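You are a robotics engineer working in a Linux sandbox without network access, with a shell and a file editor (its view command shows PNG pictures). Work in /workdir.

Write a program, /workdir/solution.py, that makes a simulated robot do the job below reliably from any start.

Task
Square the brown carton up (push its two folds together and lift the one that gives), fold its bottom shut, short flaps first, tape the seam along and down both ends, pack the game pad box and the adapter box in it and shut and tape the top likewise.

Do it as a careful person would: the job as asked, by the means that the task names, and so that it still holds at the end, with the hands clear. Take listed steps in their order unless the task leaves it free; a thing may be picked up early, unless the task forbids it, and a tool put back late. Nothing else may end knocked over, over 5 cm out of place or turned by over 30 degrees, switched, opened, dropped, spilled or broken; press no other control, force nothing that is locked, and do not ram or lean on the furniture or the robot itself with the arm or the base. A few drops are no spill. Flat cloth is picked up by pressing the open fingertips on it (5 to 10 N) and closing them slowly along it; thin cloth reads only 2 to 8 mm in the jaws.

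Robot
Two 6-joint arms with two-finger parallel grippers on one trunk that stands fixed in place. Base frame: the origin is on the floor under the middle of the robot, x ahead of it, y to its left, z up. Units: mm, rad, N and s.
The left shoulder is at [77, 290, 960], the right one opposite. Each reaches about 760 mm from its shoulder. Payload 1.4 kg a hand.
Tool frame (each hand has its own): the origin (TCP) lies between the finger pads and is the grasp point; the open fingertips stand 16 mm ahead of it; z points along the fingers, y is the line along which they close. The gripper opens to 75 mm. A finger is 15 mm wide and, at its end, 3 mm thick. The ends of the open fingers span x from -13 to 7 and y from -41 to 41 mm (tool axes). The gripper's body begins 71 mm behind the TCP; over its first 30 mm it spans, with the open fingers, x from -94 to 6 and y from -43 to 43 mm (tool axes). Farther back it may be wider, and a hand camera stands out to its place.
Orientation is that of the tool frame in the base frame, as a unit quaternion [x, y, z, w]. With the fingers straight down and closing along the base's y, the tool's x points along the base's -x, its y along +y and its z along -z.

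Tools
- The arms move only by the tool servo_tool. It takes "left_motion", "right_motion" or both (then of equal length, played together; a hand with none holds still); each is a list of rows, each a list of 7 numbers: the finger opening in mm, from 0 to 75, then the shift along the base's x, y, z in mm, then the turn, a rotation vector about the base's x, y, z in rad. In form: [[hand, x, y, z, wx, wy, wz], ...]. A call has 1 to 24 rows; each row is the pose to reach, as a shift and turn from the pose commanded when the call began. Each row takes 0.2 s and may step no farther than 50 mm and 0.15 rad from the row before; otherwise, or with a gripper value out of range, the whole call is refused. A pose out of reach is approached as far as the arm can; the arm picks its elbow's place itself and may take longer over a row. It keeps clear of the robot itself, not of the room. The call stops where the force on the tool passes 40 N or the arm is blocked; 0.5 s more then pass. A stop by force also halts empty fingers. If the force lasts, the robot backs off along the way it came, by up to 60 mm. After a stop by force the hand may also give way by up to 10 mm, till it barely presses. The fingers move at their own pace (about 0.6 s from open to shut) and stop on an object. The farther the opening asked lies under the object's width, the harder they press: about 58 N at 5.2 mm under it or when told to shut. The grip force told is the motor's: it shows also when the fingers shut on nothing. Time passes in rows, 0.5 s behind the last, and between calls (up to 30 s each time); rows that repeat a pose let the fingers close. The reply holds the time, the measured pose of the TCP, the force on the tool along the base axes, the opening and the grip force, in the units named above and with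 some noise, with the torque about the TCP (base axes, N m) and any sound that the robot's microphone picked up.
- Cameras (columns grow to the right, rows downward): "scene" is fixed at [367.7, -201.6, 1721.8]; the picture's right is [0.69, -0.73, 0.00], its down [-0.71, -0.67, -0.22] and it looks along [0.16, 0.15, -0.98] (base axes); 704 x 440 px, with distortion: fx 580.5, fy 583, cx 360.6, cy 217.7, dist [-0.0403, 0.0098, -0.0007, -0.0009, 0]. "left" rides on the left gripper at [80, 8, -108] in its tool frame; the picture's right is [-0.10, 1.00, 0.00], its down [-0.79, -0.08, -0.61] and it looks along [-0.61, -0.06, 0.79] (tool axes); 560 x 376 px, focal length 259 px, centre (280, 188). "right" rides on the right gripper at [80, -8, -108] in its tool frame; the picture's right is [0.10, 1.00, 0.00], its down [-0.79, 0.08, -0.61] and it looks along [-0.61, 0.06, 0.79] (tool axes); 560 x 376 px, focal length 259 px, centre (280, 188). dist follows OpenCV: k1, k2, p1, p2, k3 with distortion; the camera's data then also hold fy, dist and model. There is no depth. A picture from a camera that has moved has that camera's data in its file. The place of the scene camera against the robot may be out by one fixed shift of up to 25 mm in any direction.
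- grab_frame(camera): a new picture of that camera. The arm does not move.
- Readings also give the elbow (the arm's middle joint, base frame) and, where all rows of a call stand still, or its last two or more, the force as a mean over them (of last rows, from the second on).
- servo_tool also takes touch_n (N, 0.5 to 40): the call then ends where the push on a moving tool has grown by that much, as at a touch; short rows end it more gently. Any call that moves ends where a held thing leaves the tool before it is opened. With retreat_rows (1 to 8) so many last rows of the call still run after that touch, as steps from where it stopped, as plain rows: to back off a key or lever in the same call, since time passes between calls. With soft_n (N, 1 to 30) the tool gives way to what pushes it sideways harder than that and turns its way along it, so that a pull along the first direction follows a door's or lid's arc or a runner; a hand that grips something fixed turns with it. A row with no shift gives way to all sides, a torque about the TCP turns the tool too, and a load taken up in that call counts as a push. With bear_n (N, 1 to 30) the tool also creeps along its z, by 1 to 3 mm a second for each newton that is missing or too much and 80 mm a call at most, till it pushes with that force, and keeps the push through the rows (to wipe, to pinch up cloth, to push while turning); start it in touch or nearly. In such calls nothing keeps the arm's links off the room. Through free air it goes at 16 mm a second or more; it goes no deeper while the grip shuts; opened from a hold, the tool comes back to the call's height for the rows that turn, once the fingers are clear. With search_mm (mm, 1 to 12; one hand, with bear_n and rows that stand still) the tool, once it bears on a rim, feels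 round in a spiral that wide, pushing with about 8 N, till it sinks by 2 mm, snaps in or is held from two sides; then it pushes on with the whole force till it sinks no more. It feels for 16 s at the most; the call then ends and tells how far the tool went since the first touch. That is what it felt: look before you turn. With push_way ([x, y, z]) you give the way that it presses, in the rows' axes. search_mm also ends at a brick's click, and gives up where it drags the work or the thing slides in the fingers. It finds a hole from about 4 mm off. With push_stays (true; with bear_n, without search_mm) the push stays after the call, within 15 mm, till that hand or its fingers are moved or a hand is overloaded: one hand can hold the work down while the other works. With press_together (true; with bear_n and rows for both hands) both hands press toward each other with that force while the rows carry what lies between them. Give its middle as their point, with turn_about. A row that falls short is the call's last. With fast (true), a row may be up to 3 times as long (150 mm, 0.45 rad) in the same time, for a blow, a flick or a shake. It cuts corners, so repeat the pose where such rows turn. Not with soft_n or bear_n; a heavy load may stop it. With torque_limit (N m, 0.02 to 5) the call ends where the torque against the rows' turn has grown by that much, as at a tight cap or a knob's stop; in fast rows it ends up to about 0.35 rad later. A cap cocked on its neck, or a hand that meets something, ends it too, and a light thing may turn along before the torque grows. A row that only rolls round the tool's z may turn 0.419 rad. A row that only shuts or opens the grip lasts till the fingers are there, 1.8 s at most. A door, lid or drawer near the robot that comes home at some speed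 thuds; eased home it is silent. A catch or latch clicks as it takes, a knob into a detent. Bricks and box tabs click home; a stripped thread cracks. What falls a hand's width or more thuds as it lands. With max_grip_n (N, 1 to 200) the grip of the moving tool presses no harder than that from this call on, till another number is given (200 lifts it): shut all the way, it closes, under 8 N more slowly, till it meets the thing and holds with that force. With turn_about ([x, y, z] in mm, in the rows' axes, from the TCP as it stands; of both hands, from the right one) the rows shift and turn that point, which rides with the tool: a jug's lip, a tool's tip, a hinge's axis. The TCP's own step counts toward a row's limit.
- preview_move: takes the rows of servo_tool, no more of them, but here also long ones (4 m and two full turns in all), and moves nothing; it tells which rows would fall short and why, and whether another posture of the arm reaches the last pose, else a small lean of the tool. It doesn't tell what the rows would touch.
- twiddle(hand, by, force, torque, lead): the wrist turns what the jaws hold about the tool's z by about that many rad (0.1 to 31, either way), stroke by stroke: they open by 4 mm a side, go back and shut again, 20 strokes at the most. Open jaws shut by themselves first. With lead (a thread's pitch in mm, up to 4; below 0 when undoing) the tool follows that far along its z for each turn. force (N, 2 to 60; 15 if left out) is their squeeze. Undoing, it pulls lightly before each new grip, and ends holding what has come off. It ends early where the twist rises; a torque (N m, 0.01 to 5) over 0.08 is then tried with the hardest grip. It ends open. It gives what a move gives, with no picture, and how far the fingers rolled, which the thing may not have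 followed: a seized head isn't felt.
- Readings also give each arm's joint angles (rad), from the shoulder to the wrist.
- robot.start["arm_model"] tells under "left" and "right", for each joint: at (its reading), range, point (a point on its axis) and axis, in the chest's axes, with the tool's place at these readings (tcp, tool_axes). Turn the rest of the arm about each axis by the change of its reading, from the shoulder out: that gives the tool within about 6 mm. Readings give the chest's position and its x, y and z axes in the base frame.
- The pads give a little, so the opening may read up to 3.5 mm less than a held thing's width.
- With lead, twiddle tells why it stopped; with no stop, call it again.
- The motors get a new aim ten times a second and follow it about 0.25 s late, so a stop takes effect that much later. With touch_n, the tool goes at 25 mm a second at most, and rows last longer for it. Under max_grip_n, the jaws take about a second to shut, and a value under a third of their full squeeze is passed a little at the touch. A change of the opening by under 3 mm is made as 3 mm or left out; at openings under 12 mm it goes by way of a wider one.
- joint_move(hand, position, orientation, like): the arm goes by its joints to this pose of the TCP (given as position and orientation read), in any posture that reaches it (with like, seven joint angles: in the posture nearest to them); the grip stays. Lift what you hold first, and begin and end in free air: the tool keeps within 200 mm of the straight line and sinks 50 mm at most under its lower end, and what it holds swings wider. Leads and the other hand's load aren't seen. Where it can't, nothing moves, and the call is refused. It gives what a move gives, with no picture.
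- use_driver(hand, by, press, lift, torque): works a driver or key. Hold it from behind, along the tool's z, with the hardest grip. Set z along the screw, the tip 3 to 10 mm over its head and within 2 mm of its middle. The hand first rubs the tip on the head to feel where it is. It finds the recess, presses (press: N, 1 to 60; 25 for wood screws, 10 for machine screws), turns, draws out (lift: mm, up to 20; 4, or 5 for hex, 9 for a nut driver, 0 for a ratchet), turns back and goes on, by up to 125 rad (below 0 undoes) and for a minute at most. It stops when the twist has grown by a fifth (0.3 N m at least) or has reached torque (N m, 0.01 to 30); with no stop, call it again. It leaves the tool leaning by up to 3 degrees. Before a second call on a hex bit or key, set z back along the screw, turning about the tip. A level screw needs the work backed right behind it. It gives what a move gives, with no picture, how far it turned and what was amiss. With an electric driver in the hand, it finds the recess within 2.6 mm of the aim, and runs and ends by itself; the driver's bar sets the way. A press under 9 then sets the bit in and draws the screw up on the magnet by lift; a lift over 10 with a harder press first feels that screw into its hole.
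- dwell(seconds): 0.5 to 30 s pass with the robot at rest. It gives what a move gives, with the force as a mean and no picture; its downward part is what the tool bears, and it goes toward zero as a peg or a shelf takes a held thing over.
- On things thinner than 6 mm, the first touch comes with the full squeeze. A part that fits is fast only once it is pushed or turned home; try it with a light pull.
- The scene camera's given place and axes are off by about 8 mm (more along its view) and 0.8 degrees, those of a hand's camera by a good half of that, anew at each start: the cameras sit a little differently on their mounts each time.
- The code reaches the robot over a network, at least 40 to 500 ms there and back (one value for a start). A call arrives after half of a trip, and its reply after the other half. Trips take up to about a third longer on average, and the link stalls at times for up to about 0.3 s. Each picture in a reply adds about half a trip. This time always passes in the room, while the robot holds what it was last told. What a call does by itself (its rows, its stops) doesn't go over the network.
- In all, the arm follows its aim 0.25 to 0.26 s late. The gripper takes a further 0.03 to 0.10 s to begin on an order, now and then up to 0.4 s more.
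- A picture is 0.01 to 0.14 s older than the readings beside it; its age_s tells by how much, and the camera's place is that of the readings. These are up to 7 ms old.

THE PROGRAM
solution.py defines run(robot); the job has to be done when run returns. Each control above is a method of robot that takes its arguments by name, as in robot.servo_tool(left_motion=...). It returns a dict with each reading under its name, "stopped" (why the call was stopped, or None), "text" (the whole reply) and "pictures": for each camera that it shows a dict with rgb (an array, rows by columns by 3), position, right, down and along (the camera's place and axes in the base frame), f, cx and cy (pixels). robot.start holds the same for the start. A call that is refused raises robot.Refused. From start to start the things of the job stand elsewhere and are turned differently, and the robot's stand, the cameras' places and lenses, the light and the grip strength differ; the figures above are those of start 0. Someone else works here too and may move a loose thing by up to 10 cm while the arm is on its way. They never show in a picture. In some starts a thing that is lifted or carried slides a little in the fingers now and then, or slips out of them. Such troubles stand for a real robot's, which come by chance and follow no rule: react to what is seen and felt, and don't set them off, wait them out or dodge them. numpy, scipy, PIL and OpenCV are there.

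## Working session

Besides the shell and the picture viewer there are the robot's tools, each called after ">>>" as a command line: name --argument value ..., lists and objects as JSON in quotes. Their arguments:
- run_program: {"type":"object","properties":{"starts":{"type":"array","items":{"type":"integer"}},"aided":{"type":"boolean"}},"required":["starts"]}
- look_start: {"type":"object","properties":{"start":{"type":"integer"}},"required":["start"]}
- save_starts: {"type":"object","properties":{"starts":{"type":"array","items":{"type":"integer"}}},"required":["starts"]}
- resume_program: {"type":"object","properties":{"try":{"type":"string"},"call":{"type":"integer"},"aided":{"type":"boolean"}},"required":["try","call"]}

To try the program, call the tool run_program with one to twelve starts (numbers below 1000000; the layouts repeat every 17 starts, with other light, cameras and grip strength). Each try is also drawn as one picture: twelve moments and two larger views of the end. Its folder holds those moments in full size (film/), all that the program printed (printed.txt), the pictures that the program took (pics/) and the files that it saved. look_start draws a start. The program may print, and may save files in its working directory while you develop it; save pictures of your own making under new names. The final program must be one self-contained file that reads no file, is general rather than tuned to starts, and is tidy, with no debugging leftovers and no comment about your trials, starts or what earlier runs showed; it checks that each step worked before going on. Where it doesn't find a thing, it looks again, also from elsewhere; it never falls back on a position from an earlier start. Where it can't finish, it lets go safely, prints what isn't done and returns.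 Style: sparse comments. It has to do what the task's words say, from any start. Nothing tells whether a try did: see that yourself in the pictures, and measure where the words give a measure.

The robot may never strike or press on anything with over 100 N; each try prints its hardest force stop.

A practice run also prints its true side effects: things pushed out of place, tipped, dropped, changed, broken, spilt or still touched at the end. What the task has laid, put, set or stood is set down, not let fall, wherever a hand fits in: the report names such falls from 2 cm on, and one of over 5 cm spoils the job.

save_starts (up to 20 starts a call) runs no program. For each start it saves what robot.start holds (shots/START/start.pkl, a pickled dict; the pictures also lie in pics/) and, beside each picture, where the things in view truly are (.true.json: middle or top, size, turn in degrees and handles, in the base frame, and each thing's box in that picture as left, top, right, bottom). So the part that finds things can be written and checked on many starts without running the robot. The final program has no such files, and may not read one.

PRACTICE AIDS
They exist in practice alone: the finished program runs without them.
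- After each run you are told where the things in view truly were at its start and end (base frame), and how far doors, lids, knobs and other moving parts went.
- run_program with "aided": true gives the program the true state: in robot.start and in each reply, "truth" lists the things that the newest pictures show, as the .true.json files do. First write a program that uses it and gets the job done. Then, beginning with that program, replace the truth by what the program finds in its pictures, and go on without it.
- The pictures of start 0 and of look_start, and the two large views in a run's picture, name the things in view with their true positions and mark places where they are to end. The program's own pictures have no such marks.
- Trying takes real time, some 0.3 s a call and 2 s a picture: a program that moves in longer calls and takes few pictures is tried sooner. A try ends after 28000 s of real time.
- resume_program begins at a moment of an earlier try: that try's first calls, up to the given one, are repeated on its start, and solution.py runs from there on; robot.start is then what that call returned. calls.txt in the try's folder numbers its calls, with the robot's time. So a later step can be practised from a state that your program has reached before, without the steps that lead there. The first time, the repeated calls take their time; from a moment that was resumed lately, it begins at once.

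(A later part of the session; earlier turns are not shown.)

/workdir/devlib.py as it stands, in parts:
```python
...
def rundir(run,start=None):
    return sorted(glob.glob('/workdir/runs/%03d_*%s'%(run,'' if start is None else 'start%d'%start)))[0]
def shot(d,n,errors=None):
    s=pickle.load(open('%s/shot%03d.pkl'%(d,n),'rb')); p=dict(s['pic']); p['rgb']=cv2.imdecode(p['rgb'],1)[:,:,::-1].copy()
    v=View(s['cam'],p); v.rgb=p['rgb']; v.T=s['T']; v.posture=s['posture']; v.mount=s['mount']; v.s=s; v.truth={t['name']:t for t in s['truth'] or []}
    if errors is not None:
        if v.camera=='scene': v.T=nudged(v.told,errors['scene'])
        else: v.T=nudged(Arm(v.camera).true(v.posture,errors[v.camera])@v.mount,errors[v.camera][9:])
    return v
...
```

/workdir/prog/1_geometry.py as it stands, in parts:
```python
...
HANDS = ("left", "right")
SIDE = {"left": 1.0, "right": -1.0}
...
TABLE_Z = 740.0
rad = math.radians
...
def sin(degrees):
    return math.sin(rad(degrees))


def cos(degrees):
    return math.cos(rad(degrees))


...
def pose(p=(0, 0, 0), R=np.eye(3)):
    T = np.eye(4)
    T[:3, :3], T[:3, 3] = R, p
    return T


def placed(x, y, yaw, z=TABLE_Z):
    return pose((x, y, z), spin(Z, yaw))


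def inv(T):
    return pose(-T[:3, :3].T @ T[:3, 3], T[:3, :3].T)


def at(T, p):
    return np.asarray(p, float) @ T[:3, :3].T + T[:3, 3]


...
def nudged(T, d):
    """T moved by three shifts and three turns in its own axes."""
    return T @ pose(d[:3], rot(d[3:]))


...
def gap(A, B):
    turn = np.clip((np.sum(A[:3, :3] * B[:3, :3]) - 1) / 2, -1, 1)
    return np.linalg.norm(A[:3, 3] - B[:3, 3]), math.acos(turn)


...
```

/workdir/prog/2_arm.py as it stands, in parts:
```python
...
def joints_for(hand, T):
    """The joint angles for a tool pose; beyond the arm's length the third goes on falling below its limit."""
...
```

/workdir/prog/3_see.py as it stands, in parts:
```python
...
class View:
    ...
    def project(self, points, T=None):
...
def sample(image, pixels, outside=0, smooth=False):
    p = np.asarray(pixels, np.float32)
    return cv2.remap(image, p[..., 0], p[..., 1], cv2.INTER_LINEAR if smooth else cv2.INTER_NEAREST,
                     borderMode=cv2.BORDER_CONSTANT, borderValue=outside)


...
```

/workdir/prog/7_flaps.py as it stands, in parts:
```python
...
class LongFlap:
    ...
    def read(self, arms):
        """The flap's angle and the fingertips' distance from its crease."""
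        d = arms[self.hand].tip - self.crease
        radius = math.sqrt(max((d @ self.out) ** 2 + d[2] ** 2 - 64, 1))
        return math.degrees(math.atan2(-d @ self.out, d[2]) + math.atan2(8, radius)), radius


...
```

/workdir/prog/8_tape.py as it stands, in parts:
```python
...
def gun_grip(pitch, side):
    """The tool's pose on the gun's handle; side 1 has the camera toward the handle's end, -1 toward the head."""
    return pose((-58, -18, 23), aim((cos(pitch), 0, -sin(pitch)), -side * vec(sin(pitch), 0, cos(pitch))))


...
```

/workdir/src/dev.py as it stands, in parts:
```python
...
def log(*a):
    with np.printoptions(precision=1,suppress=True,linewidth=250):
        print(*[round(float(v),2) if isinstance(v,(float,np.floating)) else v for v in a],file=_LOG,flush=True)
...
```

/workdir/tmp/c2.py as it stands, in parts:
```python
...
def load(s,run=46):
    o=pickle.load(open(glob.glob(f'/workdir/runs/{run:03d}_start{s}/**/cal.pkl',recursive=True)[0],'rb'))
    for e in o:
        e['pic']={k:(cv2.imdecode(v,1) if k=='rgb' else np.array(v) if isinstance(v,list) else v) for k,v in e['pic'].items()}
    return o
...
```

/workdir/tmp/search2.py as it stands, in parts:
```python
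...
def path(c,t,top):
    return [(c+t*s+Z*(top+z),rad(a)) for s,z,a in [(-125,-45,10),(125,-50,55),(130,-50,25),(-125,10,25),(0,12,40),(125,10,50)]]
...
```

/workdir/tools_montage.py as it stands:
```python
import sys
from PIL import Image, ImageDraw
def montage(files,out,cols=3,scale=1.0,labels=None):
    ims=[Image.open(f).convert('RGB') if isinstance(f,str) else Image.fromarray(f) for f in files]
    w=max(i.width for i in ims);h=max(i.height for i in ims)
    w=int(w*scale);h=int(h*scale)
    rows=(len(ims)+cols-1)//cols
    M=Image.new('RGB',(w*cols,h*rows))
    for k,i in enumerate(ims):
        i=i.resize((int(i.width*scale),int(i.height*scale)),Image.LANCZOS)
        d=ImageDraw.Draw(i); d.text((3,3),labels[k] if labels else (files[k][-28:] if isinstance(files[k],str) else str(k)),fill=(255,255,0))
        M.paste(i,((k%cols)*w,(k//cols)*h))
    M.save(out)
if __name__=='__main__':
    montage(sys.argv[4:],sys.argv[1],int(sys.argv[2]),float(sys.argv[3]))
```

```bash
cd /workdir; for s in 51 53 56 58; do echo "### $s"; grep -B7 -A9 FAILED runs/060_start$s/log.txt | grep -v -E "^    [~^ ]+$|^  File" | cut -c1-210; done; grep -h calibrated runs/060_start56/log.txt | cut -c1-200
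```

```text
### 51
  #82 lW=87.6 rB=90.4 rW=87.6 [437, -137, 792] y-135.0 t90
   locate carton ['scene'] True [380.  -77.6 -44.9  92.4  -0.    0.5  -0.9   0.1] shown 0.93 wrong 0.0 unsure [2.  2.  0.8 1.4 3.  2.1 1.1 1.9] 75
  #83 bB=90.3 fB=90.2 lB=90.1 lW=87.6 rB=90.4 rW=87.6 [437, -137, 792] y-135.0 t90
   locate carton ['scene'] False [380.  -77.8 -45.   92.6  -0.    0.4  -0.9   0.1] shown 0.53 wrong 0.0 unsure [5.  4.6 0.9 1.6 3.  2.2 4.3 2.2] 42
   locate carton ['scene'] False [380.  -77.8 -45.   92.6  -0.    0.4  -0.9   0.1] shown 0.53 wrong 0.0 unsure [5.  4.6 0.9 1.6 3.  2.2 4.3 2.2] 42
  #84 lW=87.6 rB=90.4 rW=87.6 [437, -137, 792] y-135.0 t90
   locate carton ['scene'] True [380.  -77.6 -44.9  92.4  -0.    0.5  -0.9   0.2] shown 0.92 wrong 0.01 unsure [2.  2.  0.8 1.4 3.  2.1 1.  1.9] 78
FAILED call 304     ~~~~^^^^^^^^^^^^^^^^^^^^^^^^^^^
    job.approach(carton, lambda: {"left": inside(-30, 0, 205, 22)}, {})
    raise Failed(f"the {thing.name} does not stay in its place")
<run_path>.Failed: the carton does not stay in its place

  #85 lW=87.6 rB=90.4 rW=87.6 [437, -137, 792] y-135.0 t90
### 53
   TEXT 448 947.0 ['heard: rip, rip, rip']
t95 roller [-11.7  83.8   8. ] lean 39.03 F [-1.   1.1 -7. ] L [156.2  41.8  66.3] ['rip', 'rip', 'rip']
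pin roller [-11.7  84.1   7.9] lean 39.03 F [-0.9  1.  -7.1] L [ 11.  -47.5  15.7] []
  #117 bB=90 bT=90.3 fT=90.3 lB=89.7 lT=90 lW=87.6 rB=89.7 rT=90.6 rW=87.6 [470, -21, 792] y-31.0 t90
   TEXT 453 961.8 ['heard: rip']
edge roller [ -8.  114.2  -8.9] lean 60.91 F [-0.9 -0.2 -0.1] L [ 11.  -47.7  15.8] ['rip']
   TEXT 455 965.4 ['heard: rip', 'stopped in row 6 (left hand): the arm was blocked (hand on something outside); the commanded pose is now the measured one']
FAILED call 455     ~~~~~~~~~^^^^^^^^^^^^^^^^^^^^^^^^^^^^^^^^^^^^^^^^^^^^^^^^^^^^^^^^^^^^^^^^^^^^^^^^^^^^
    try: return _play(self,tracks,*a,**k)
    raise Stopped(stopped)
<run_path>.Stopped: stopped in row 6 (left hand): the arm was blocked (hand on something outside); the commanded pose is now the measured one

  #118 bB=90 bT=90.3 fT=90.3 lB=89.7 lT=90 lW=87.6 rB=89.7 rT=90.6 rW=87.6 [470, -22, 792] y-31.0 t90
### 56
== survey call 0 t 0
calibrated [ 382.7 -105.9  -21.4] [ 72 107 120 112  96 121  76 232 133 108 183 163 131 130 192 144 149  39 162 174 100  71]
calibrated [ 383.8 -105.4  -21.5] [ 66 149  98 120 175 124  68 159 132 133 188 146 176  79  63  74 173  75  91 121 103  65]
calibrated [ 382.4 -106.4  -21.4] [ 68 101 140 126 167 123 133  77  99  86 192 125 177  59 101 164 153 121 118  95  42  65]
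FAILED call 138 Traceback (most recent call last):
    checkpoint(job,name); step(job)
    raise Failed("the flat carton is not to be found")
<run_path>.Failed: the flat carton is not to be found

### 58
   TEXT 225 491.9 ['heard: rip, rip']
top roller [ -2.4 -80.   13.5] lean 25.87 F [-0.3  1.1 -8.2] L [-5.3 79.6 15.7] ['rip', 'rip']
  #65 bB=90.3 bT=1.8 fB=90.4 fT=2.4 lB=92.2 lW=87.6 rB=92.2 [397, -164, 871] y-31.0 t90
   TEXT 230 505.4 ['heard: rip, rip, rip']
   TEXT 231 506.7 ['heard: rip']
t95 roller [-10.2  86.4  12.1] lean 39.03 F [ 0.5 -0.1 -9.2] L [155.3  44.4  65.9] ['rip', 'rip', 'rip', 'rip']
   TEXT 233 515.5 ['stopped in row 21 (left hand): the arm was blocked (hand on something outside); the commanded pose is now the measured one']
FAILED call 233     ~~~~~~~~~^^^^^^^^^^^^^^^^^^^^^^^^^^^^^^^^^^^^^^^^^^^^^^^^^^^^^^^^^^^^^^^^^^^^^^^^^^^^
    try: return _play(self,tracks,*a,**k)
    raise Stopped(stopped)
<run_path>.Stopped: stopped in row 21 (left hand): the arm was blocked (hand on something outside); the commanded pose is now the measured one

  #67 bB=90.4 bT=1.9 fB=90.3 fT=2.1 lB=92.2 lW=87.6 rB=92.2 rW=87.6 [397, -163, 871] y-31.0 t90
calibrated [ 382.7 -105.9  -21.4] [ 72 107 120 112  96 121  76 232 133 108 183 163 131 130 192 144 149  39 162 174 100  71]
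calibrated [ 383.8 -105.4  -21.5] [ 66 149  98 120 175 124  68 159 132 133 188 146 176  79  63  74 173  75  91 121 103  65]
calibrated [ 382.4 -106.4  -21.4] [ 68 101 140 126 167 123 133  77  99  86 192 125 177  59 101 164 153 121 118  95  42  65]
```

```bash
cd /workdir; for s in 51 53 54 55 58; do echo "### $s"; grep -E "^(wall|up|edge|over|top|t95|on|w55|cut..|away) " runs/060_start$s/log.txt | sed -e 's/roller//; s/ L \[[^]]*\]//; s/lean//; s/ F / /' -e "s/'rip'/r/g; s/'snap'/SNAP/g; s/, //g; s/\.[0-9]*//g; s/  */ /g; s/\[ /[/g; s/ \]/]/g" | tr '\n' '|' | sed 's/|wall/\nwall/g'; echo; done
```

```text
### 51
wall [-6 -126 -48] 14 [0 7 -1] [r]|up [-2 -114 -13] 14 [-0 5 0] [r]|edge [6 -106 15] 18 [-0 -0 0] [rr]|over [-3 -97 5] 22 [-0 -0 -1] []|top [-5 -80 12] 25 [-0 0 -8] [r]|t95 [-9 79 13] 39 [-0 1 -7] [rrrrr]|edge [-2 122 -12] 59 [-0 -1 -0] [r]|on [0 122 -9] 59 [-0 -6 -1] [r]|w55 [-0 124 -52] 59 [0 -7 -1] [r]|cut48 [-2 123 -57] 47 [-0 -4 -0] []|cut40 [-2 124 -59] 39 [-0 -4 -0] [SNAP]|away [1 160 -46] 29 [-1 0 1] []|
### 53
wall [-1 -132 -46] 15 [-0 7 -0] [r]|up [-1 -118 -11] 15 [0 5 0] [r]|edge [6 -108 16] 19 [-0 -0 0] [r]|over [-7 -92 -1] 21 [-0 -0 -1] []|top [-8 -75 5] 24 [-0 1 -7] [rr]|t95 [-11 84 7] 39 [-0 0 -7] [rrr]|edge [-8 114 -7] 61 [-0 -0 -0] []|on [-23 92 6] 65 [-1 -2 -1] []|w55 [-48 63 8] 75 [-0 -2 -7] []|cut48 [-45 50 6] 63 [1 -1 -8] []|cut40 [-31 44 6] 54 [0 0 -7] []|cut34 [-18 43 5] 47 [0 1 -7] [SNAPr]|away [0 160 -44] 29 [-0 0 0] [r]
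wall [-2 -136 -44] 16 [-0 7 -0] [r]|up [21 -64 2] 9 [-0 1 -3] [r]|edge [5 -107 13] 18 [-0 0 0] []|over [-5 -92 -1] 21 [-1 0 -0] [r]|top [-8 -74 5] 24 [-0 1 -7] [r]|t95 [-11 83 8] 39 [-1 1 -7] [rrr]|edge [-8 114 -8] 60 [-0 -0 -0] [r]|
### 54
wall [-1 -128 -45] 14 [0 7 -1] [r]|up [-1 -120 -11] 15 [0 5 0] [r]|edge [7 -109 16] 19 [-0 -0 0] [r]|over [1 -100 12] 23 [0 -0 -2] [r]|top [-0 -84 18] 26 [-0 0 -8] [r]|t95 [-4 83 17] 39 [-0 0 -8] [rrrr]|edge [-4 125 -13] 59 [1 -3 -0] [r]|on [-3 126 -15] 59 [1 -7 -1] [r]|w55 [-2 127 -58] 58 [1 -7 -1] [rr]|cut48 [-3 125 -61] 47 [-1 -4 -0] []|cut40 [-3 125 -59] 40 [-0 -4 -0] [SNAP]|away [2 159 -44] 29 [-1 0 0] []
wall [0 -128 -45] 15 [-0 7 -0] [r]|up [3 -126 -8] 16 [-0 6 1] [r]|edge [8 -109 16] 19 [-0 -0 0] [r]|over [-1 -99 8] 22 [-0 -0 -2] []|top [-3 -81 14] 26 [0 0 -8] [r]|t95 [-6 84 15] 39 [-0 0 -8] [rrrr]|edge [-5 123 -15] 59 [0 -2 -0] [r]|on [-3 125 -17] 59 [0 -6 -0] [r]|w55 [-2 126 -58] 59 [0 -6 -0] [rSNAPr]|cut48 [-5 124 -59] 48 [0 -4 -0] []|cut40 [-6 123 -60] 41 [0 -4 -0] [SNAP]|away [1 161 -44] 29 [-0 0 0] []|
### 55
wall [-4 -127 -46] 14 [0 7 -1] [r]|up [-0 -115 -9] 15 [0 5 -0] [rr]|edge [7 -111 19] 19 [-0 -0 -0] [r]|over [-5 -96 5] 22 [0 -0 -2] []|top [-6 -77 10] 25 [0 0 -8] [r]|t95 [-8 88 10] 38 [0 0 -8] [rrrr]|edge [-5 119 -13] 59 [-0 -0 0] [r]|on [-5 120 -14] 59 [0 -6 -0] [r]|w55 [-6 121 -55] 59 [0 -7 -1] [r]|cut48 [-7 121 -60] 48 [-0 -4 -0] []|cut40 [-8 121 -59] 40 [0 -4 -1] [SNAP]|away [2 163 -43] 29 [-0 -0 -0] []
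wall [-0 -128 -47] 14 [-0 7 -0] [r]|up [4 -125 -8] 16 [-1 6 1] [r]|edge [6 -110 14] 19 [-0 0 1] []|over [-2 -98 6] 22 [-0 -0 -1] [r]|top [-4 -77 12] 25 [-0 0 -8] [r]|t95 [-6 87 11] 38 [-0 0 -7] [rrrr]|edge [-4 122 -14] 59 [-0 -1 -0] [r]|on [-4 124 -17] 59 [0 -6 -0] [r]|w55 [-3 125 -58] 59 [0 -6 -0] [rSNAPr]|cut48 [-5 124 -61] 48 [-0 -4 -0] []|cut40 [-7 123 -61] 40 [-0 -4 -0] [SNAP]|away [0 161 -44] 29 [0 -0 -0] []|
### 58
wall [0 -122 -44] 14 [0 6 -1] [r]|up [0 -113 -11] 14 [0 5 0] [r]|edge [7 -110 18] 19 [-0 -0 0] [r]|over [-1 -95 8] 22 [0 -0 -2] []|top [-2 -80 13] 25 [-0 1 -8] [rr]|t95 [-10 86 12] 39 [0 -0 -9] [rrrr]|
```

```bash
cd /workdir; ./p <<E
rows=[]
for s in (51,53,54,55,58):
    R=pickle.load(open(rundir(60,s)+'/rec.pkl','rb'))
    for r in R:
        for h in HANDS:
            a,n=r[h]['aim'],r[h]['now']; dq=joints_for(h,a)-joints_for(h,n); d,t=gap(a,n)
            rows.append((abs(dq).max(),s,r['call'],h,d,t,dq,r[h]['F']))
rows.sort(key=lambda r:-r[0]); seen=set()
for r in rows[:150]:
    k=(r[1],r[2]//12,r[3])
    if k in seen: continue
    seen.add(k); print(r[1:4],'d=%.0f turn=%.2f'%r[4:6],r[6].round(2),r[7].round(1))
E
./p <<E
ims=[]
for s in (51,53,54,55):
    d=rundir(60,s); L=open(d+'/log.txt').read()
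    cs=[pickle.load(open(f,'rb'))['calls'] for f in (d+'/ckpt_insp.pkl',d+'/ckpt_insp2.pkl') if os.path.exists(f)]
    for f in sorted(glob.glob(d+'/shot*.pkl')):
        S=pickle.load(open(f,'rb'))
        if any(c<S['call']<c+9 for c in cs) and S['cam']!='scene':
            v=shot(d,int(f[-7:-4])); st=S['state']['carton']; C=placed(*st['place'],TABLE_Z+(99.5 if st['stance']==2 else 178))
            xs,zs=np.meshgrid(np.arange(-90,90,.75),np.arange(20,-115,-.75)); P=at(C,np.stack([xs,xs*0+113*SIDE[S['cam']],zs],-1))
            im=sample(v.rgb,v.project(P),0,True); im=np.clip(im*(130/np.median(im[60:140,40:200,0])),0,255).astype(np.uint8)
            for z in range(0,-100,-10): cv2.line(im,(0,int((20-z)/.75)),(10 if z%50 else 25,int((20-z)/.75)),(255,255,0))
            cv2.putText(im,'%d %s %s'%(s,S['cam'],'top' if st['stance']==2 else 'bot'),(30,14),0,.5,(255,255,0)); ims.append(im)
while len(ims)%4: ims.append(ims[0]*0)
cv2.imwrite('tmp/a.png',np.vstack([np.hstack(ims[i:i+4]) for i in range(0,len(ims),4)])[:,:,::-1])
E
```

```text
(51, 68, 'right') d=106 turn=0.37 [ 0.11  0.    0.02  0.   -0.37  0.09] [ 0.5 18.6 -1.3]
(58, 68, 'right') d=106 turn=0.38 [ 0.1   0.01  0.02  0.07 -0.36  0.09] [ 0.4 18.8 -0.8]
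(55, 69, 'right') d=105 turn=0.36 [ 0.11  0.01  0.    0.02 -0.36  0.09] [-0.4 18.5 -1.1]
(54, 88, 'right') d=96 turn=0.36 [ 0.09 -0.01  0.02 -0.   -0.36  0.08] [ 2.7 18.2 -0.4]
(53, 76, 'right') d=99 turn=0.37 [ 0.1   0.01  0.01  0.09 -0.36  0.09] [ 1.  18.7  0.1]
(54, 88, 'left') d=100 turn=0.31 [ 0.12 -0.   -0.01 -0.14 -0.26  0.07] [ -2.8 -18.   -3.1]
(51, 68, 'left') d=97 turn=0.32 [ 0.11 -0.   -0.02 -0.17 -0.25  0.07] [ -0.5 -18.5  -3.3]
(55, 69, 'left') d=95 turn=0.33 [ 0.1  -0.01 -0.02 -0.18 -0.25  0.07] [  0.3 -18.3  -3. ]
(58, 68, 'left') d=103 turn=0.34 [ 0.11 -0.   -0.04 -0.2  -0.23  0.07] [ -0.4 -18.4  -3.2]
(53, 76, 'left') d=100 turn=0.35 [ 0.1  -0.01 -0.04 -0.21 -0.23  0.07] [ -0.8 -18.2  -2.9]
(54, 244, 'right') d=95 turn=0.36 [ 0.01  0.05  0.06  0.21 -0.    0.08] [-2.4  0.6 -9.4]
(58, 225, 'right') d=90 turn=0.35 [ 0.    0.05  0.06  0.21 -0.01  0.07] [-3.1  0.3 -9. ]
(58, 228, 'right') d=91 turn=0.35 [ 0.    0.05  0.06  0.2  -0.01  0.07] [-3.1  0.2 -9. ]
(53, 255, 'left') d=144 turn=0.45 [-0.    0.15  0.08  0.19  0.15 -0.  ] [ -0.2  -0.4 -18.1]
(55, 206, 'right') d=90 turn=0.34 [ 0.01  0.06  0.05  0.19 -0.02  0.06] [-2.3  0.9 -8.9]
(55, 408, 'right') d=94 turn=0.34 [ 0.01  0.05  0.06  0.19 -0.    0.06] [-2.6  0.3 -8.8]
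(54, 433, 'right') d=96 turn=0.35 [ 0.01  0.05  0.06  0.19 -0.02  0.08] [-2.8  0.4 -8.7]
(51, 232, 'left') d=137 turn=0.43 [ 0.    0.14  0.08  0.19  0.14 -0.  ] [  0.1  -0.5 -17.2]
(53, 443, 'right') d=84 turn=0.32 [ 0.01  0.05  0.05  0.19 -0.01  0.07] [-3.5 -0.3 -8.1]
(53, 251, 'left') d=145 turn=0.45 [-0.    0.15  0.09  0.19  0.14 -0.  ] [ -0.2  -0.6 -18.1]
(54, 218, 'left') d=115 turn=0.39 [-0.01  0.12  0.08  0.19 -0.03 -0.01] [  1.7  -0.1 -17.4]
(53, 446, 'right') d=84 turn=0.32 [ 0.    0.05  0.05  0.19 -0.01  0.07] [-3.5 -0.4 -8. ]
(54, 425, 'left') d=116 turn=0.38 [-0.01  0.11  0.08  0.19 -0.02 -0.  ] [  1.6  -0.1 -17.3]
(54, 416, 'left') d=116 turn=0.38 [-0.01  0.11  0.08  0.19 -0.02 -0.  ] [  1.6  -0.  -17.3]
(54, 432, 'left') d=116 turn=0.38 [-0.01  0.11  0.08  0.19 -0.02 -0.  ] [  1.6  -0.  -17.3]
(54, 228, 'left') d=115 turn=0.39 [-0.01  0.12  0.08  0.19 -0.02 -0.  ] [  1.8  -0.2 -17.5]
(53, 235, 'right') d=78 turn=0.40 [ 0.05  0.    0.03  0.18 -0.15  0.17] [-13.1   2.8  -3.1]
(54, 249, 'left') d=137 turn=0.42 [-0.    0.16  0.06  0.18  0.13 -0.  ] [  0.3  -0.9 -17.2]
(54, 252, 'left') d=137 turn=0.42 [ 0.    0.15  0.06  0.18  0.13 -0.  ] [  0.3  -0.9 -17.2]
(53, 454, 'left') d=141 turn=0.42 [-0.    0.14  0.08  0.18  0.13  0.  ] [  0.2  -0.9 -17.3]
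(53, 242, 'right') d=82 turn=0.32 [ 0.    0.04  0.05  0.18 -0.01  0.07] [-2.9  0.3 -8.3]
(55, 206, 'left') d=114 turn=0.39 [ 0.    0.12  0.09  0.18 -0.02  0.  ] [  1.6  -0.9 -17.9]
(55, 416, 'left') d=140 turn=0.42 [-0.    0.14  0.07  0.18  0.13  0.  ] [ -0.1  -0.5 -16.8]
(51, 219, 'left') d=112 turn=0.38 [-0.    0.12  0.08  0.18 -0.03  0.  ] [  1.8  -1.1 -18.3]
(51, 203, 'left') d=112 turn=0.38 [-0.    0.12  0.09  0.18 -0.02  0.  ] [  1.9  -1.  -18.3]
(51, 206, 'left') d=112 turn=0.38 [-0.    0.12  0.09  0.18 -0.02  0.  ] [  1.9  -1.  -18.3]
(58, 223, 'left') d=114 turn=0.38 [-0.    0.12  0.09  0.18 -0.03 -0.  ] [  1.4  -0.4 -17.4]
(51, 224, 'right') d=90 turn=0.33 [ 0.01  0.04  0.08  0.18 -0.01  0.07] [-3.   0.2 -9. ]
(58, 215, 'left') d=114 turn=0.38 [-0.    0.11  0.09  0.18 -0.03  0.  ] [  1.3  -0.3 -17.2]
(58, 203, 'left') d=114 turn=0.38 [-0.    0.11  0.09  0.18 -0.03 -0.  ] [  1.3  -0.3 -17.2]
(53, 429, 'left') d=114 turn=0.37 [-0.    0.11  0.08  0.18 -0.02 -0.01] [  1.9  -0.6 -18. ]
(53, 433, 'left') d=114 turn=0.37 [-0.    0.11  0.08  0.18 -0.02 -0.01] [  1.9  -0.6 -18. ]
(53, 229, 'left') d=114 turn=0.38 [-0.01  0.11  0.09  0.18 -0.01 -0.01] [  1.9  -0.5 -17.6]
(53, 224, 'left') d=114 turn=0.38 [-0.01  0.11  0.09  0.18 -0.01 -0.01] [  1.9  -0.5 -17.6]
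(55, 384, 'left') d=116 turn=0.37 [-0.    0.11  0.08  0.17 -0.02 -0.  ] [  1.9  -0.9 -18.3]
(55, 398, 'left') d=116 turn=0.37 [-0.    0.11  0.08  0.17 -0.02 -0.  ] [  1.9  -0.9 -18.3]
(55, 201, 'left') d=114 turn=0.38 [-0.    0.11  0.09  0.17 -0.02 -0.  ] [  1.7  -0.9 -18. ]
```

View /workdir/tmp/a.png

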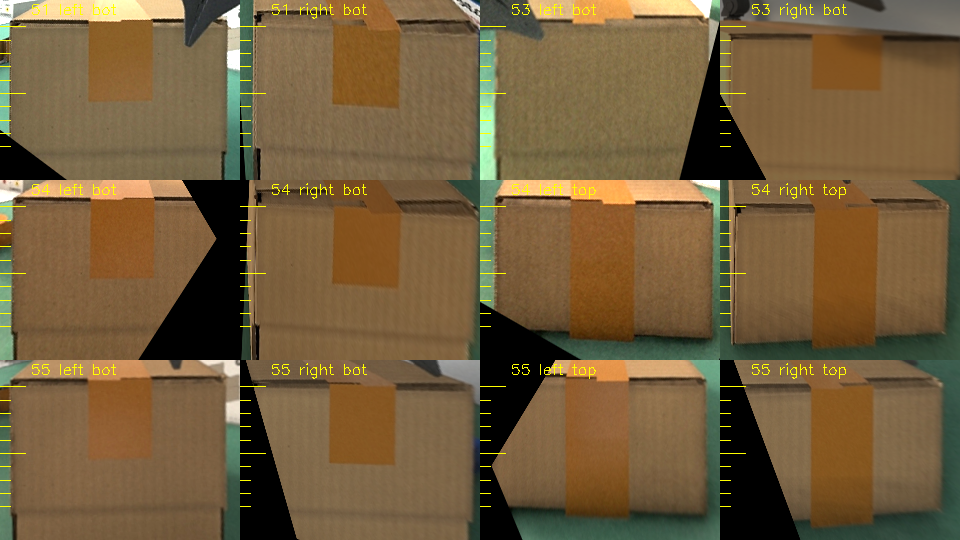

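```bash
cd /workdir; ./p <<E
v=shot(rundir(58),39)
im=v.rgb[40:240,230:400]
a=cv2.resize(im,None,fx=4.5,fy=4.5,interpolation=cv2.INTER_CUBIC)
M=cv2.getRotationMatrix2D((380,450),-45,1); a=cv2.warpAffine(a,M,(900,800))
cv2.imwrite('tmp/a.png',a[:,:,::-1])
E
```

```text
(no output)
```

View /workdir/tmp/a.png

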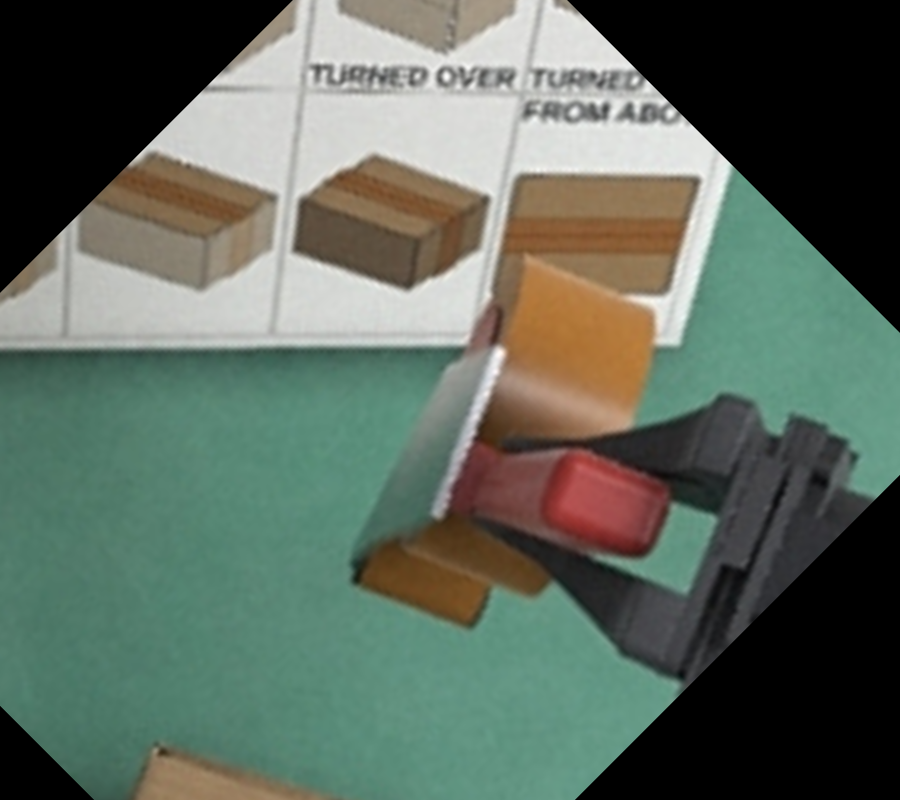

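```bash
cd /workdir
./p <<E
rows=[]
for s in (51,53,54,55,58):
    d=rundir(60,s); ims=[]; ns=[]
    for f in sorted(glob.glob(d+'/shot*.pkl')):
        S=pickle.load(open(f,'rb'))
        if S['cam']=='right' and 18<S['w']['right']<30:
            v=shot(d,int(f[-7:-4])); ns.append((int(f[-7:-4]),S['call'],S['w']['right']))
            g=S['state']['gun']
            if g['place'][2]<45: continue
            im=cv2.resize(v.rgb[:170,100:380],None,fx=.55,fy=.55,interpolation=cv2.INTER_AREA); cv2.putText(im,'%d #%s'%(s,f[-7:-4]),(2,88),0,.4,(255,255,0)); ims.append(im)
    print(s,ns)
    rows.append(np.hstack((ims+[ims[0]*0]*9)[:8]))
cv2.imwrite('tmp/a.png',np.vstack(rows)[:,:,::-1])
E
```

```text
51 [(46, 137, 21.8), (59, 209, 21.8), (62, 215, 21.8), (64, 223, 21.8), (67, 242, 21.8)]
53 [(52, 152, 21.9), (66, 227, 21.9), (69, 233, 21.9), (71, 241, 21.9), (74, 261, 21.9), (111, 431, 21.9), (114, 437, 21.9), (116, 445, 21.9), (120, 458, 21.9)]
54 [(53, 152, 21.9), (67, 229, 21.9), (70, 235, 21.9), (72, 243, 21.9), (75, 262, 21.9), (107, 421, 21.9), (110, 427, 21.9), (112, 435, 21.9), (115, 454, 21.9), (122, 480, 21.9)]
55 [(42, 122, 21.8), (55, 194, 21.8), (58, 200, 21.8), (60, 208, 21.8), (63, 227, 21.8), (99, 396, 21.8), (102, 402, 21.8), (104, 410, 21.8), (107, 429, 21.8), (114, 455, 21.8)]
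58 [(46, 135, 21.8), (61, 213, 21.8), (64, 219, 21.8), (66, 227, 21.8), (69, 236, 21.8)]
```

View /workdir/tmp/a.png

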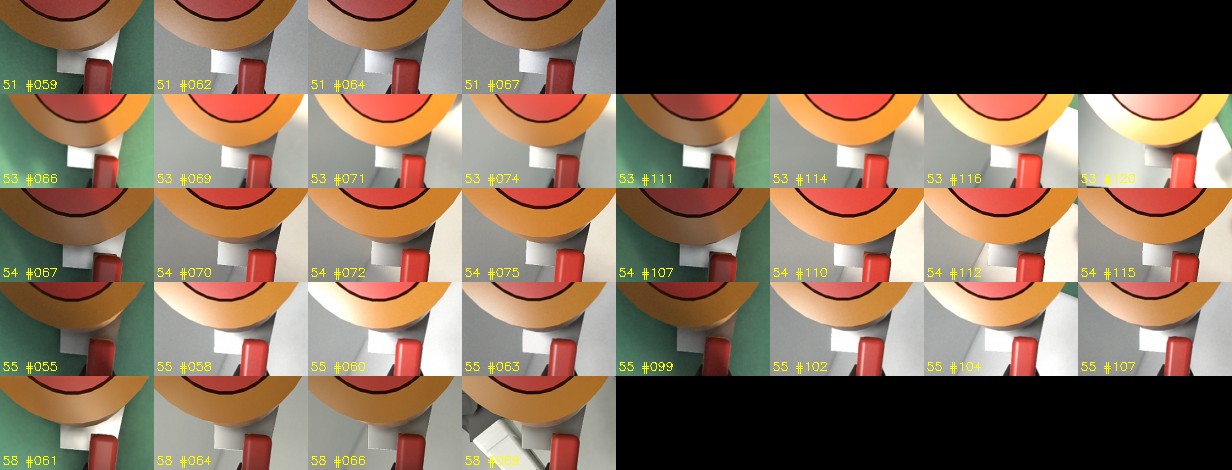

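```bash
cd /workdir; ./p <<E
ims=[]
def poly(v,im,P,c,sc):
    p=((v.project(P)+.5)*sc-.5); cv2.polylines(im,[np.round(p*16).astype(np.int32)],True,c,1,cv2.LINE_AA,4)
for run,s,n in ((60,51,59),(60,54,67),(60,55,55),(60,58,61),(60,53,66),(58,35,3)):
    v=shot(rundir(run,s),n); st=v.s['state']; t=v.truth.get('red tape gun')
    G=placed(*st['gun']['place']) if run==60 else v.s['now']['right']@inv(st['gun']['grip'])
    if t: log(s,st['gun']['place'],t['centre'],t['yaw'],t.get('size'),'grip',(inv(G)@v.s['now']['right'])[:3,3],'cam',v.mount[:3,3],v.f, np.degrees(np.arccos(v.mount[2,2])))
    sc=1.5; im=cv2.resize(v.rgb,None,fx=sc,fy=sc,interpolation=cv2.INTER_CUBIC)
    a=np.linspace(0,360,73)
    for r,w in ((54,53),(54,5),(37,53)): poly(v,im,at(G,[(36.5+r*cos(x),8.5+r*sin(x),w) for x in a]),(0,255,0),sc)
    poly(v,im,at(G,[(-152,-29.5,46),(-26,-29.5,46),(-26,-6.5,46),(-152,-6.5,46)]),(0,255,255),sc)
    ims.append(im[:400,160:600])
cv2.imwrite('tmp/a.png',np.vstack([np.hstack(ims[:3]),np.hstack(ims[3:])])[:,:,::-1])
E
```

```text
51 [ 435.1 -508.9   55.2] [429.0, -514.0, 769.0] 55.0 [307.0, 125.0, 58.0] grip [-57.  -18.3  24.7] cam [  79.3   -6.2 -108.2] [258.7 258.7] 37.78
54 [ 436.  -504.5   54.4] [448.0, -508.0, 769.0] 54.0 [307.0, 125.0, 58.0] grip [-57.5 -20.2  24.1] cam [  78.8   -8.3 -108.2] [258.7 258.7] 37.8
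55 [ 435.8 -505.7   54.4] [444.0, -509.0, 769.0] 54.0 [307.0, 125.0, 58.0] grip [-57.3 -18.4  23.6] cam [  80.7   -8.1 -107.6] [258.7 258.7] 37.62
58 [ 436.2 -506.6   55.2] [435.0, -505.0, 769.0] 55.0 [307.0, 125.0, 58.0] grip [-57.8 -16.7  21.9] cam [  78.5   -7.3 -108.2] [258.7 258.7] 37.72
53 [ 433.6 -502.3   54.3] [441.0, -503.0, 769.0] 54.0 [307.0, 125.0, 58.0] grip [-57.  -18.4  24.9] cam [  79.9   -9.2 -107.7] [258.7 258.7] 37.64
35 [ 434.  -504.3   55. ] [598.0, -186.0, 1136.0] -28.0 [307.0, 125.0, 58.0] grip [-58. -18.  23.] cam [  80.1   -8.5 -109.7] [258.7 258.7] 37.64
```

View /workdir/tmp/a.png

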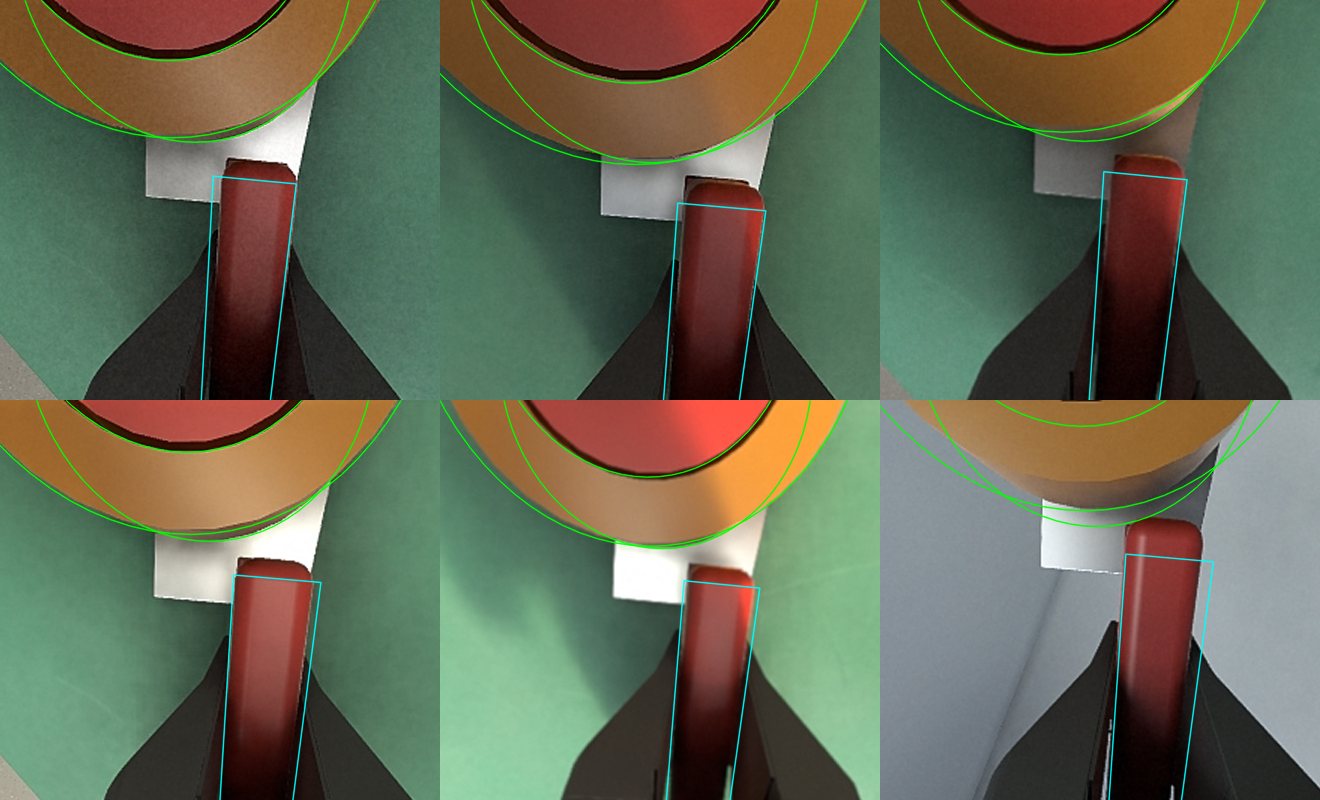

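```bash
cd /workdir; cat > w/inhand.py <<'E'
from devlib import *
from scipy.optimize import minimize
def arc(r,w,a0,a1,n): return [(36.5+r*cos(a),8.5+r*sin(a),w) for a in np.linspace(a0,a1,n)]
def line(a,b,n): return np.linspace(a,b,n)
P=dict(r1=37,r0=35.3,R=53.5,hu=-20,hw=42,v0=-29.5,v1=-6.5,pu=-37,pv=23,pw=3,rv=-42,wl=5)
def curves(P):
    return [arc(P['r1'],53,135,235,25),arc(P['r0'],53,135,235,25),arc(P['R'],53,130,240,35),arc(P['R'],P['wl'],165,215,14),
      line((-26,P['v0'],P['hw']),(-56,P['v0'],P['hw']),12),line((-26,P['v1'],P['hw']),(-56,P['v1'],P['hw']),12),line((P['hu'],-26,P['hw']),(P['hu'],-10,P['hw']),10),
      line((P['pu'],P['pv'],P['pw']),(P['pu'],0,P['pw']),14),line((P['pu'],P['pv'],P['pw']),(-18,P['pv'],P['pw']),10)]
def segs(P): return np.concatenate([np.stack([np.array(c)[:-1],np.array(c)[1:]],1) for c in curves(P)])
def contrast(view,S,blur):
    logs=cv2.GaussianBlur(np.dstack([view.tint,np.log(view.light)]),(0,0),blur)
    def score(G):
        p=view.project(S@np.swapaxes(G[:,None,:3,:3],-1,-2)+G[:,None,None,:3,3])
        m,n=p.mean(2),(p[:,:,1]-p[:,:,0])[...,::-1]*(1,-1); n*=(blur+0.5)/np.linalg.norm(n,axis=-1,keepdims=True)
        d=sample(logs,m+n,np.nan,True)-sample(logs,m-n,np.nan,True)
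        d=np.nan_to_num(np.linalg.norm(d,axis=-1))
        return (d/(d+0.2)).mean(1)
    return score
def climb(score,make,p,step,rounds):
    dirs=np.array(list(product((0,-1,1),repeat=len(p))))
    for _ in range(rounds):
        c=p+dirs*step; s=score(np.array([make(x) for x in c])); k=s.argmax(); p=c[k]
        if k==0: step=step/2
    return p,s[k]
E
./p <<E
exec(open('w/inhand.py').read())
import time
ims=[];D=[]
for s,n in ((51,59),(54,67),(55,55),(58,61),(53,66),(54,107),(55,99),(53,111)):
    v=shot(rundir(60,s),n); st=v.s['state']; G=placed(*st['gun']['place']); S=segs(P)
    make=lambda p:G@pose((-58,-18,29))@nudged(np.eye(4),np.r_[p[:3],0,0,rad(p[3])])@pose((58,18,-29))
    p=np.zeros(4)
    for blur,step in ((2.5,1.5),(1,.5)): p,sc=climb(contrast(v,S,blur),make,p,step,10)
    log(s,n,p,sc); D.append((v,make(p)))
    im=cv2.resize(v.rgb,None,fx=2,fy=2,interpolation=cv2.INTER_CUBIC)
    for c in curves(P): cv2.polylines(im,[np.round(((v.project(at(make(p),c))+.5)*2-.5)*16).astype(np.int32)],False,(0,255,0),1,cv2.LINE_AA,4)
    ims.append(im[:360,300:740])
cv2.imwrite('tmp/a.png',np.vstack([np.hstack(ims[:3]),np.hstack(ims[3:6])])[:,:,::-1])
E
```

```text
51 59 [-0.3 -1.4  2.8  0.1] 0.7
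54 67 [ 0.6 -1.2 -0.2  0.1] 0.76
55 55 [ 0.1 -0.7 -0.7  0. ] 0.65
58 61 [-0.6  0.9  0.8 -0.6] 0.65
53 66 [-0.8  0.2 -1.5 -0.8] 0.74
54 107 [ 1.7 -0.4 -0.3  0.2] 0.76
55 99 [ 0. -1.  0.  0.] 0.65
53 111 [ 0.6  1.9 -1.9 -1.4] 0.74
```

View /workdir/tmp/a.png

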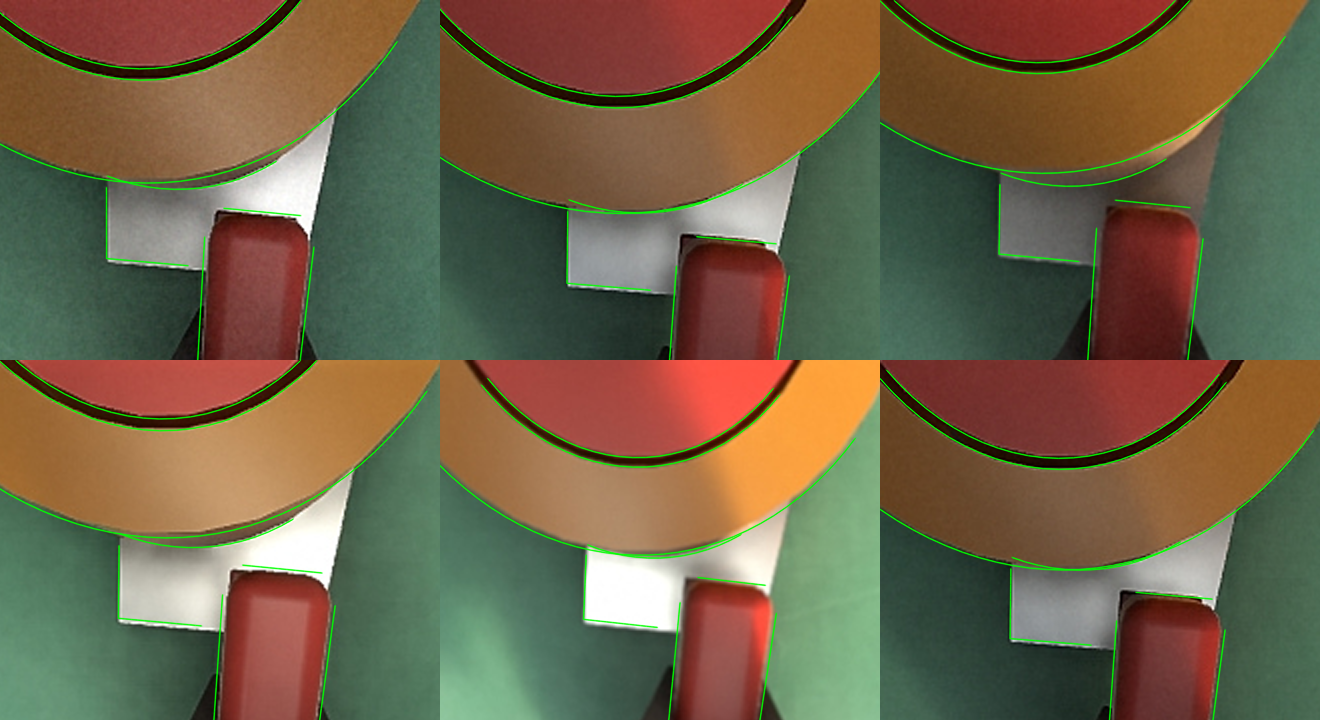

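```bash
cd /workdir; ./p <<E
exec(open('w/inhand.py').read())
import time
about=lambda p:pose((-58,-18,29))@nudged(np.eye(4),np.r_[p[:3],np.radians(p[3:])])@pose((58,18,-29))
V=[shot(rundir(60,s),n) for s,n in ((51,59),(54,67),(55,55),(58,61),(53,66),(54,107),(55,99),(53,111))]
P.update(v0=-29,v1=-7.5,hu=-21)
for it in range(3):
    Gs=[]
    for v in V:
        G=placed(*v.s['state']['gun']['place']); p=np.zeros(4)
        for blur,step in ((2.5,1.5),(1,.5)): p,sc=climb(contrast(v,segs(P),blur),lambda p:G@about(np.r_[p[:3],0,0,p[3]]),p,step,10)
        Gs.append(G@about(np.r_[p[:3],0,0,p[3]]))
    for k in ('r1','r0','R','hu','v0','v1','pu','pv','wl'):
        c=P[k]+np.arange(-1,1.01,.25)*(3 if k=='wl' else 1)
        P[k]=float(c[np.argmax([sum(contrast(v,segs({**P,k:x}),1)(G[None])[0] for v,G in zip(V,Gs)) for x in c])])
print(P); pickle.dump(P,open('w/P.pkl','wb'))
S=segs(P)
def slide(v,G0):
    make=lambda p:G0@about((p[0],0,p[1],0,p[2],0))
    grid=np.array(list(product(range(-24,25,3),range(-15,16,3),range(-21,22,3))),float)
    sc=contrast(v,S,3)(np.array([make(p) for p in grid]))
    fine=contrast(v,S,1); best=(0,)
    for k in np.argsort(-sc)[:6]:
        p,s=climb(contrast(v,S,2),make,grid[k],1.5,6); p,s=climb(fine,make,p,.5,14); best=max(best,(s,*p))
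    return np.array(best[1:]),best[0]
for run,s,refs in ((60,51,[(59,62,64,67)]),(60,53,[(66,69,71,74),(111,114,116,120)]),(60,54,[(67,70,72,75)]),(60,55,[(55,58,60,63),(99,102,104,107)]),(60,58,[(61,64,66,69)]),(58,35,[(None,3,40)])):
    for ns in refs:
        grip=gun_grip(70,-1); out=[]
        if ns[0]:
            v=shot(rundir(run,s),ns[0]); G=v.s['now']['right']@inv(grip); p=np.zeros(4)
            for blur,step in ((2.5,1.5),(1,.5)): p,sc=climb(contrast(v,S,blur),lambda p:G@about(np.r_[p[:3],0,0,p[3]]),p,step,10)
            grip=inv(about(np.r_[p[:3],0,0,p[3]]))@grip; out+=[p,round(sc,2),'|']
        for n in ns[1:]:
            v=shot(rundir(run,s),n); t=time.time(); p,sc=slide(v,v.s['now']['right']@inv(grip)); out+=[p,round(sc,2)]
        log(s,*out,round(time.time()-t,1))
E
```

```text
{'r1': 37.0, 'r0': 35.3, 'R': 53.25, 'hu': -21.25, 'hw': 42, 'v0': -28.75, 'v1': -7.75, 'pu': -38.25, 'pv': 23.0, 'pw': 3, 'rv': -42, 'wl': 5.0}
51 [-0.9 -1.4 -1.5  0.5] 0.74 | [ 0.6  7.6 -1.5] 0.53 [ 1.   7.2 -1.8] 0.47 [ 0.7  6.2 -0.9] 0.54 0.4
53 [-1.6  0.2 -4.2 -0.6] 0.77 | [-1.5 -8.   2. ] 0.6 [-0.7 -4.5  1.3] 0.67 [-1.  -4.6  1.3] 0.63 0.5
53 [-1.1  0.3 -0.6 -0.5] 0.77 | [-0.4 -8.7  1.9] 0.6 [-0.9 -7.4  1.3] 0.61 [ 0.8 -1.2 -0.9] 0.63 0.4
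54 [ 0.2  0.9 -0.9  0.2] 0.79 | [ 4.8 -4.2  4.3] 0.63 [ 5.  -2.2  3.8] 0.69 [ 5.  -4.6  4.3] 0.61 0.4
55 [-0.4  0.4 -3.4 -0.2] 0.71 | [-1.  -1.2  0.6] 0.68 [-1.5 -1.5  0.2] 0.66 [-1.1  1.5  0. ] 0.71 0.5
55 [ 1.5  0.6 -7.6  0. ] 0.7 | [-1.5 -1.6  0.5] 0.66 [-1.6 -1.1  0.2] 0.65 [-1.4 -3.6  0.8] 0.63 0.5
58 [-0.5 -0.5  2.  -0. ] 0.72 | [1.3 4.6 0.1] 0.49 [ 1.8  2.7 -1.7] 0.44 [ 1.8  2.3 -0.5] 0.5 0.5
35 [ -2.5 -11.8 -21.2] 0.34 [ 3.5 -2.9  0.9] 0.4 0.5
```

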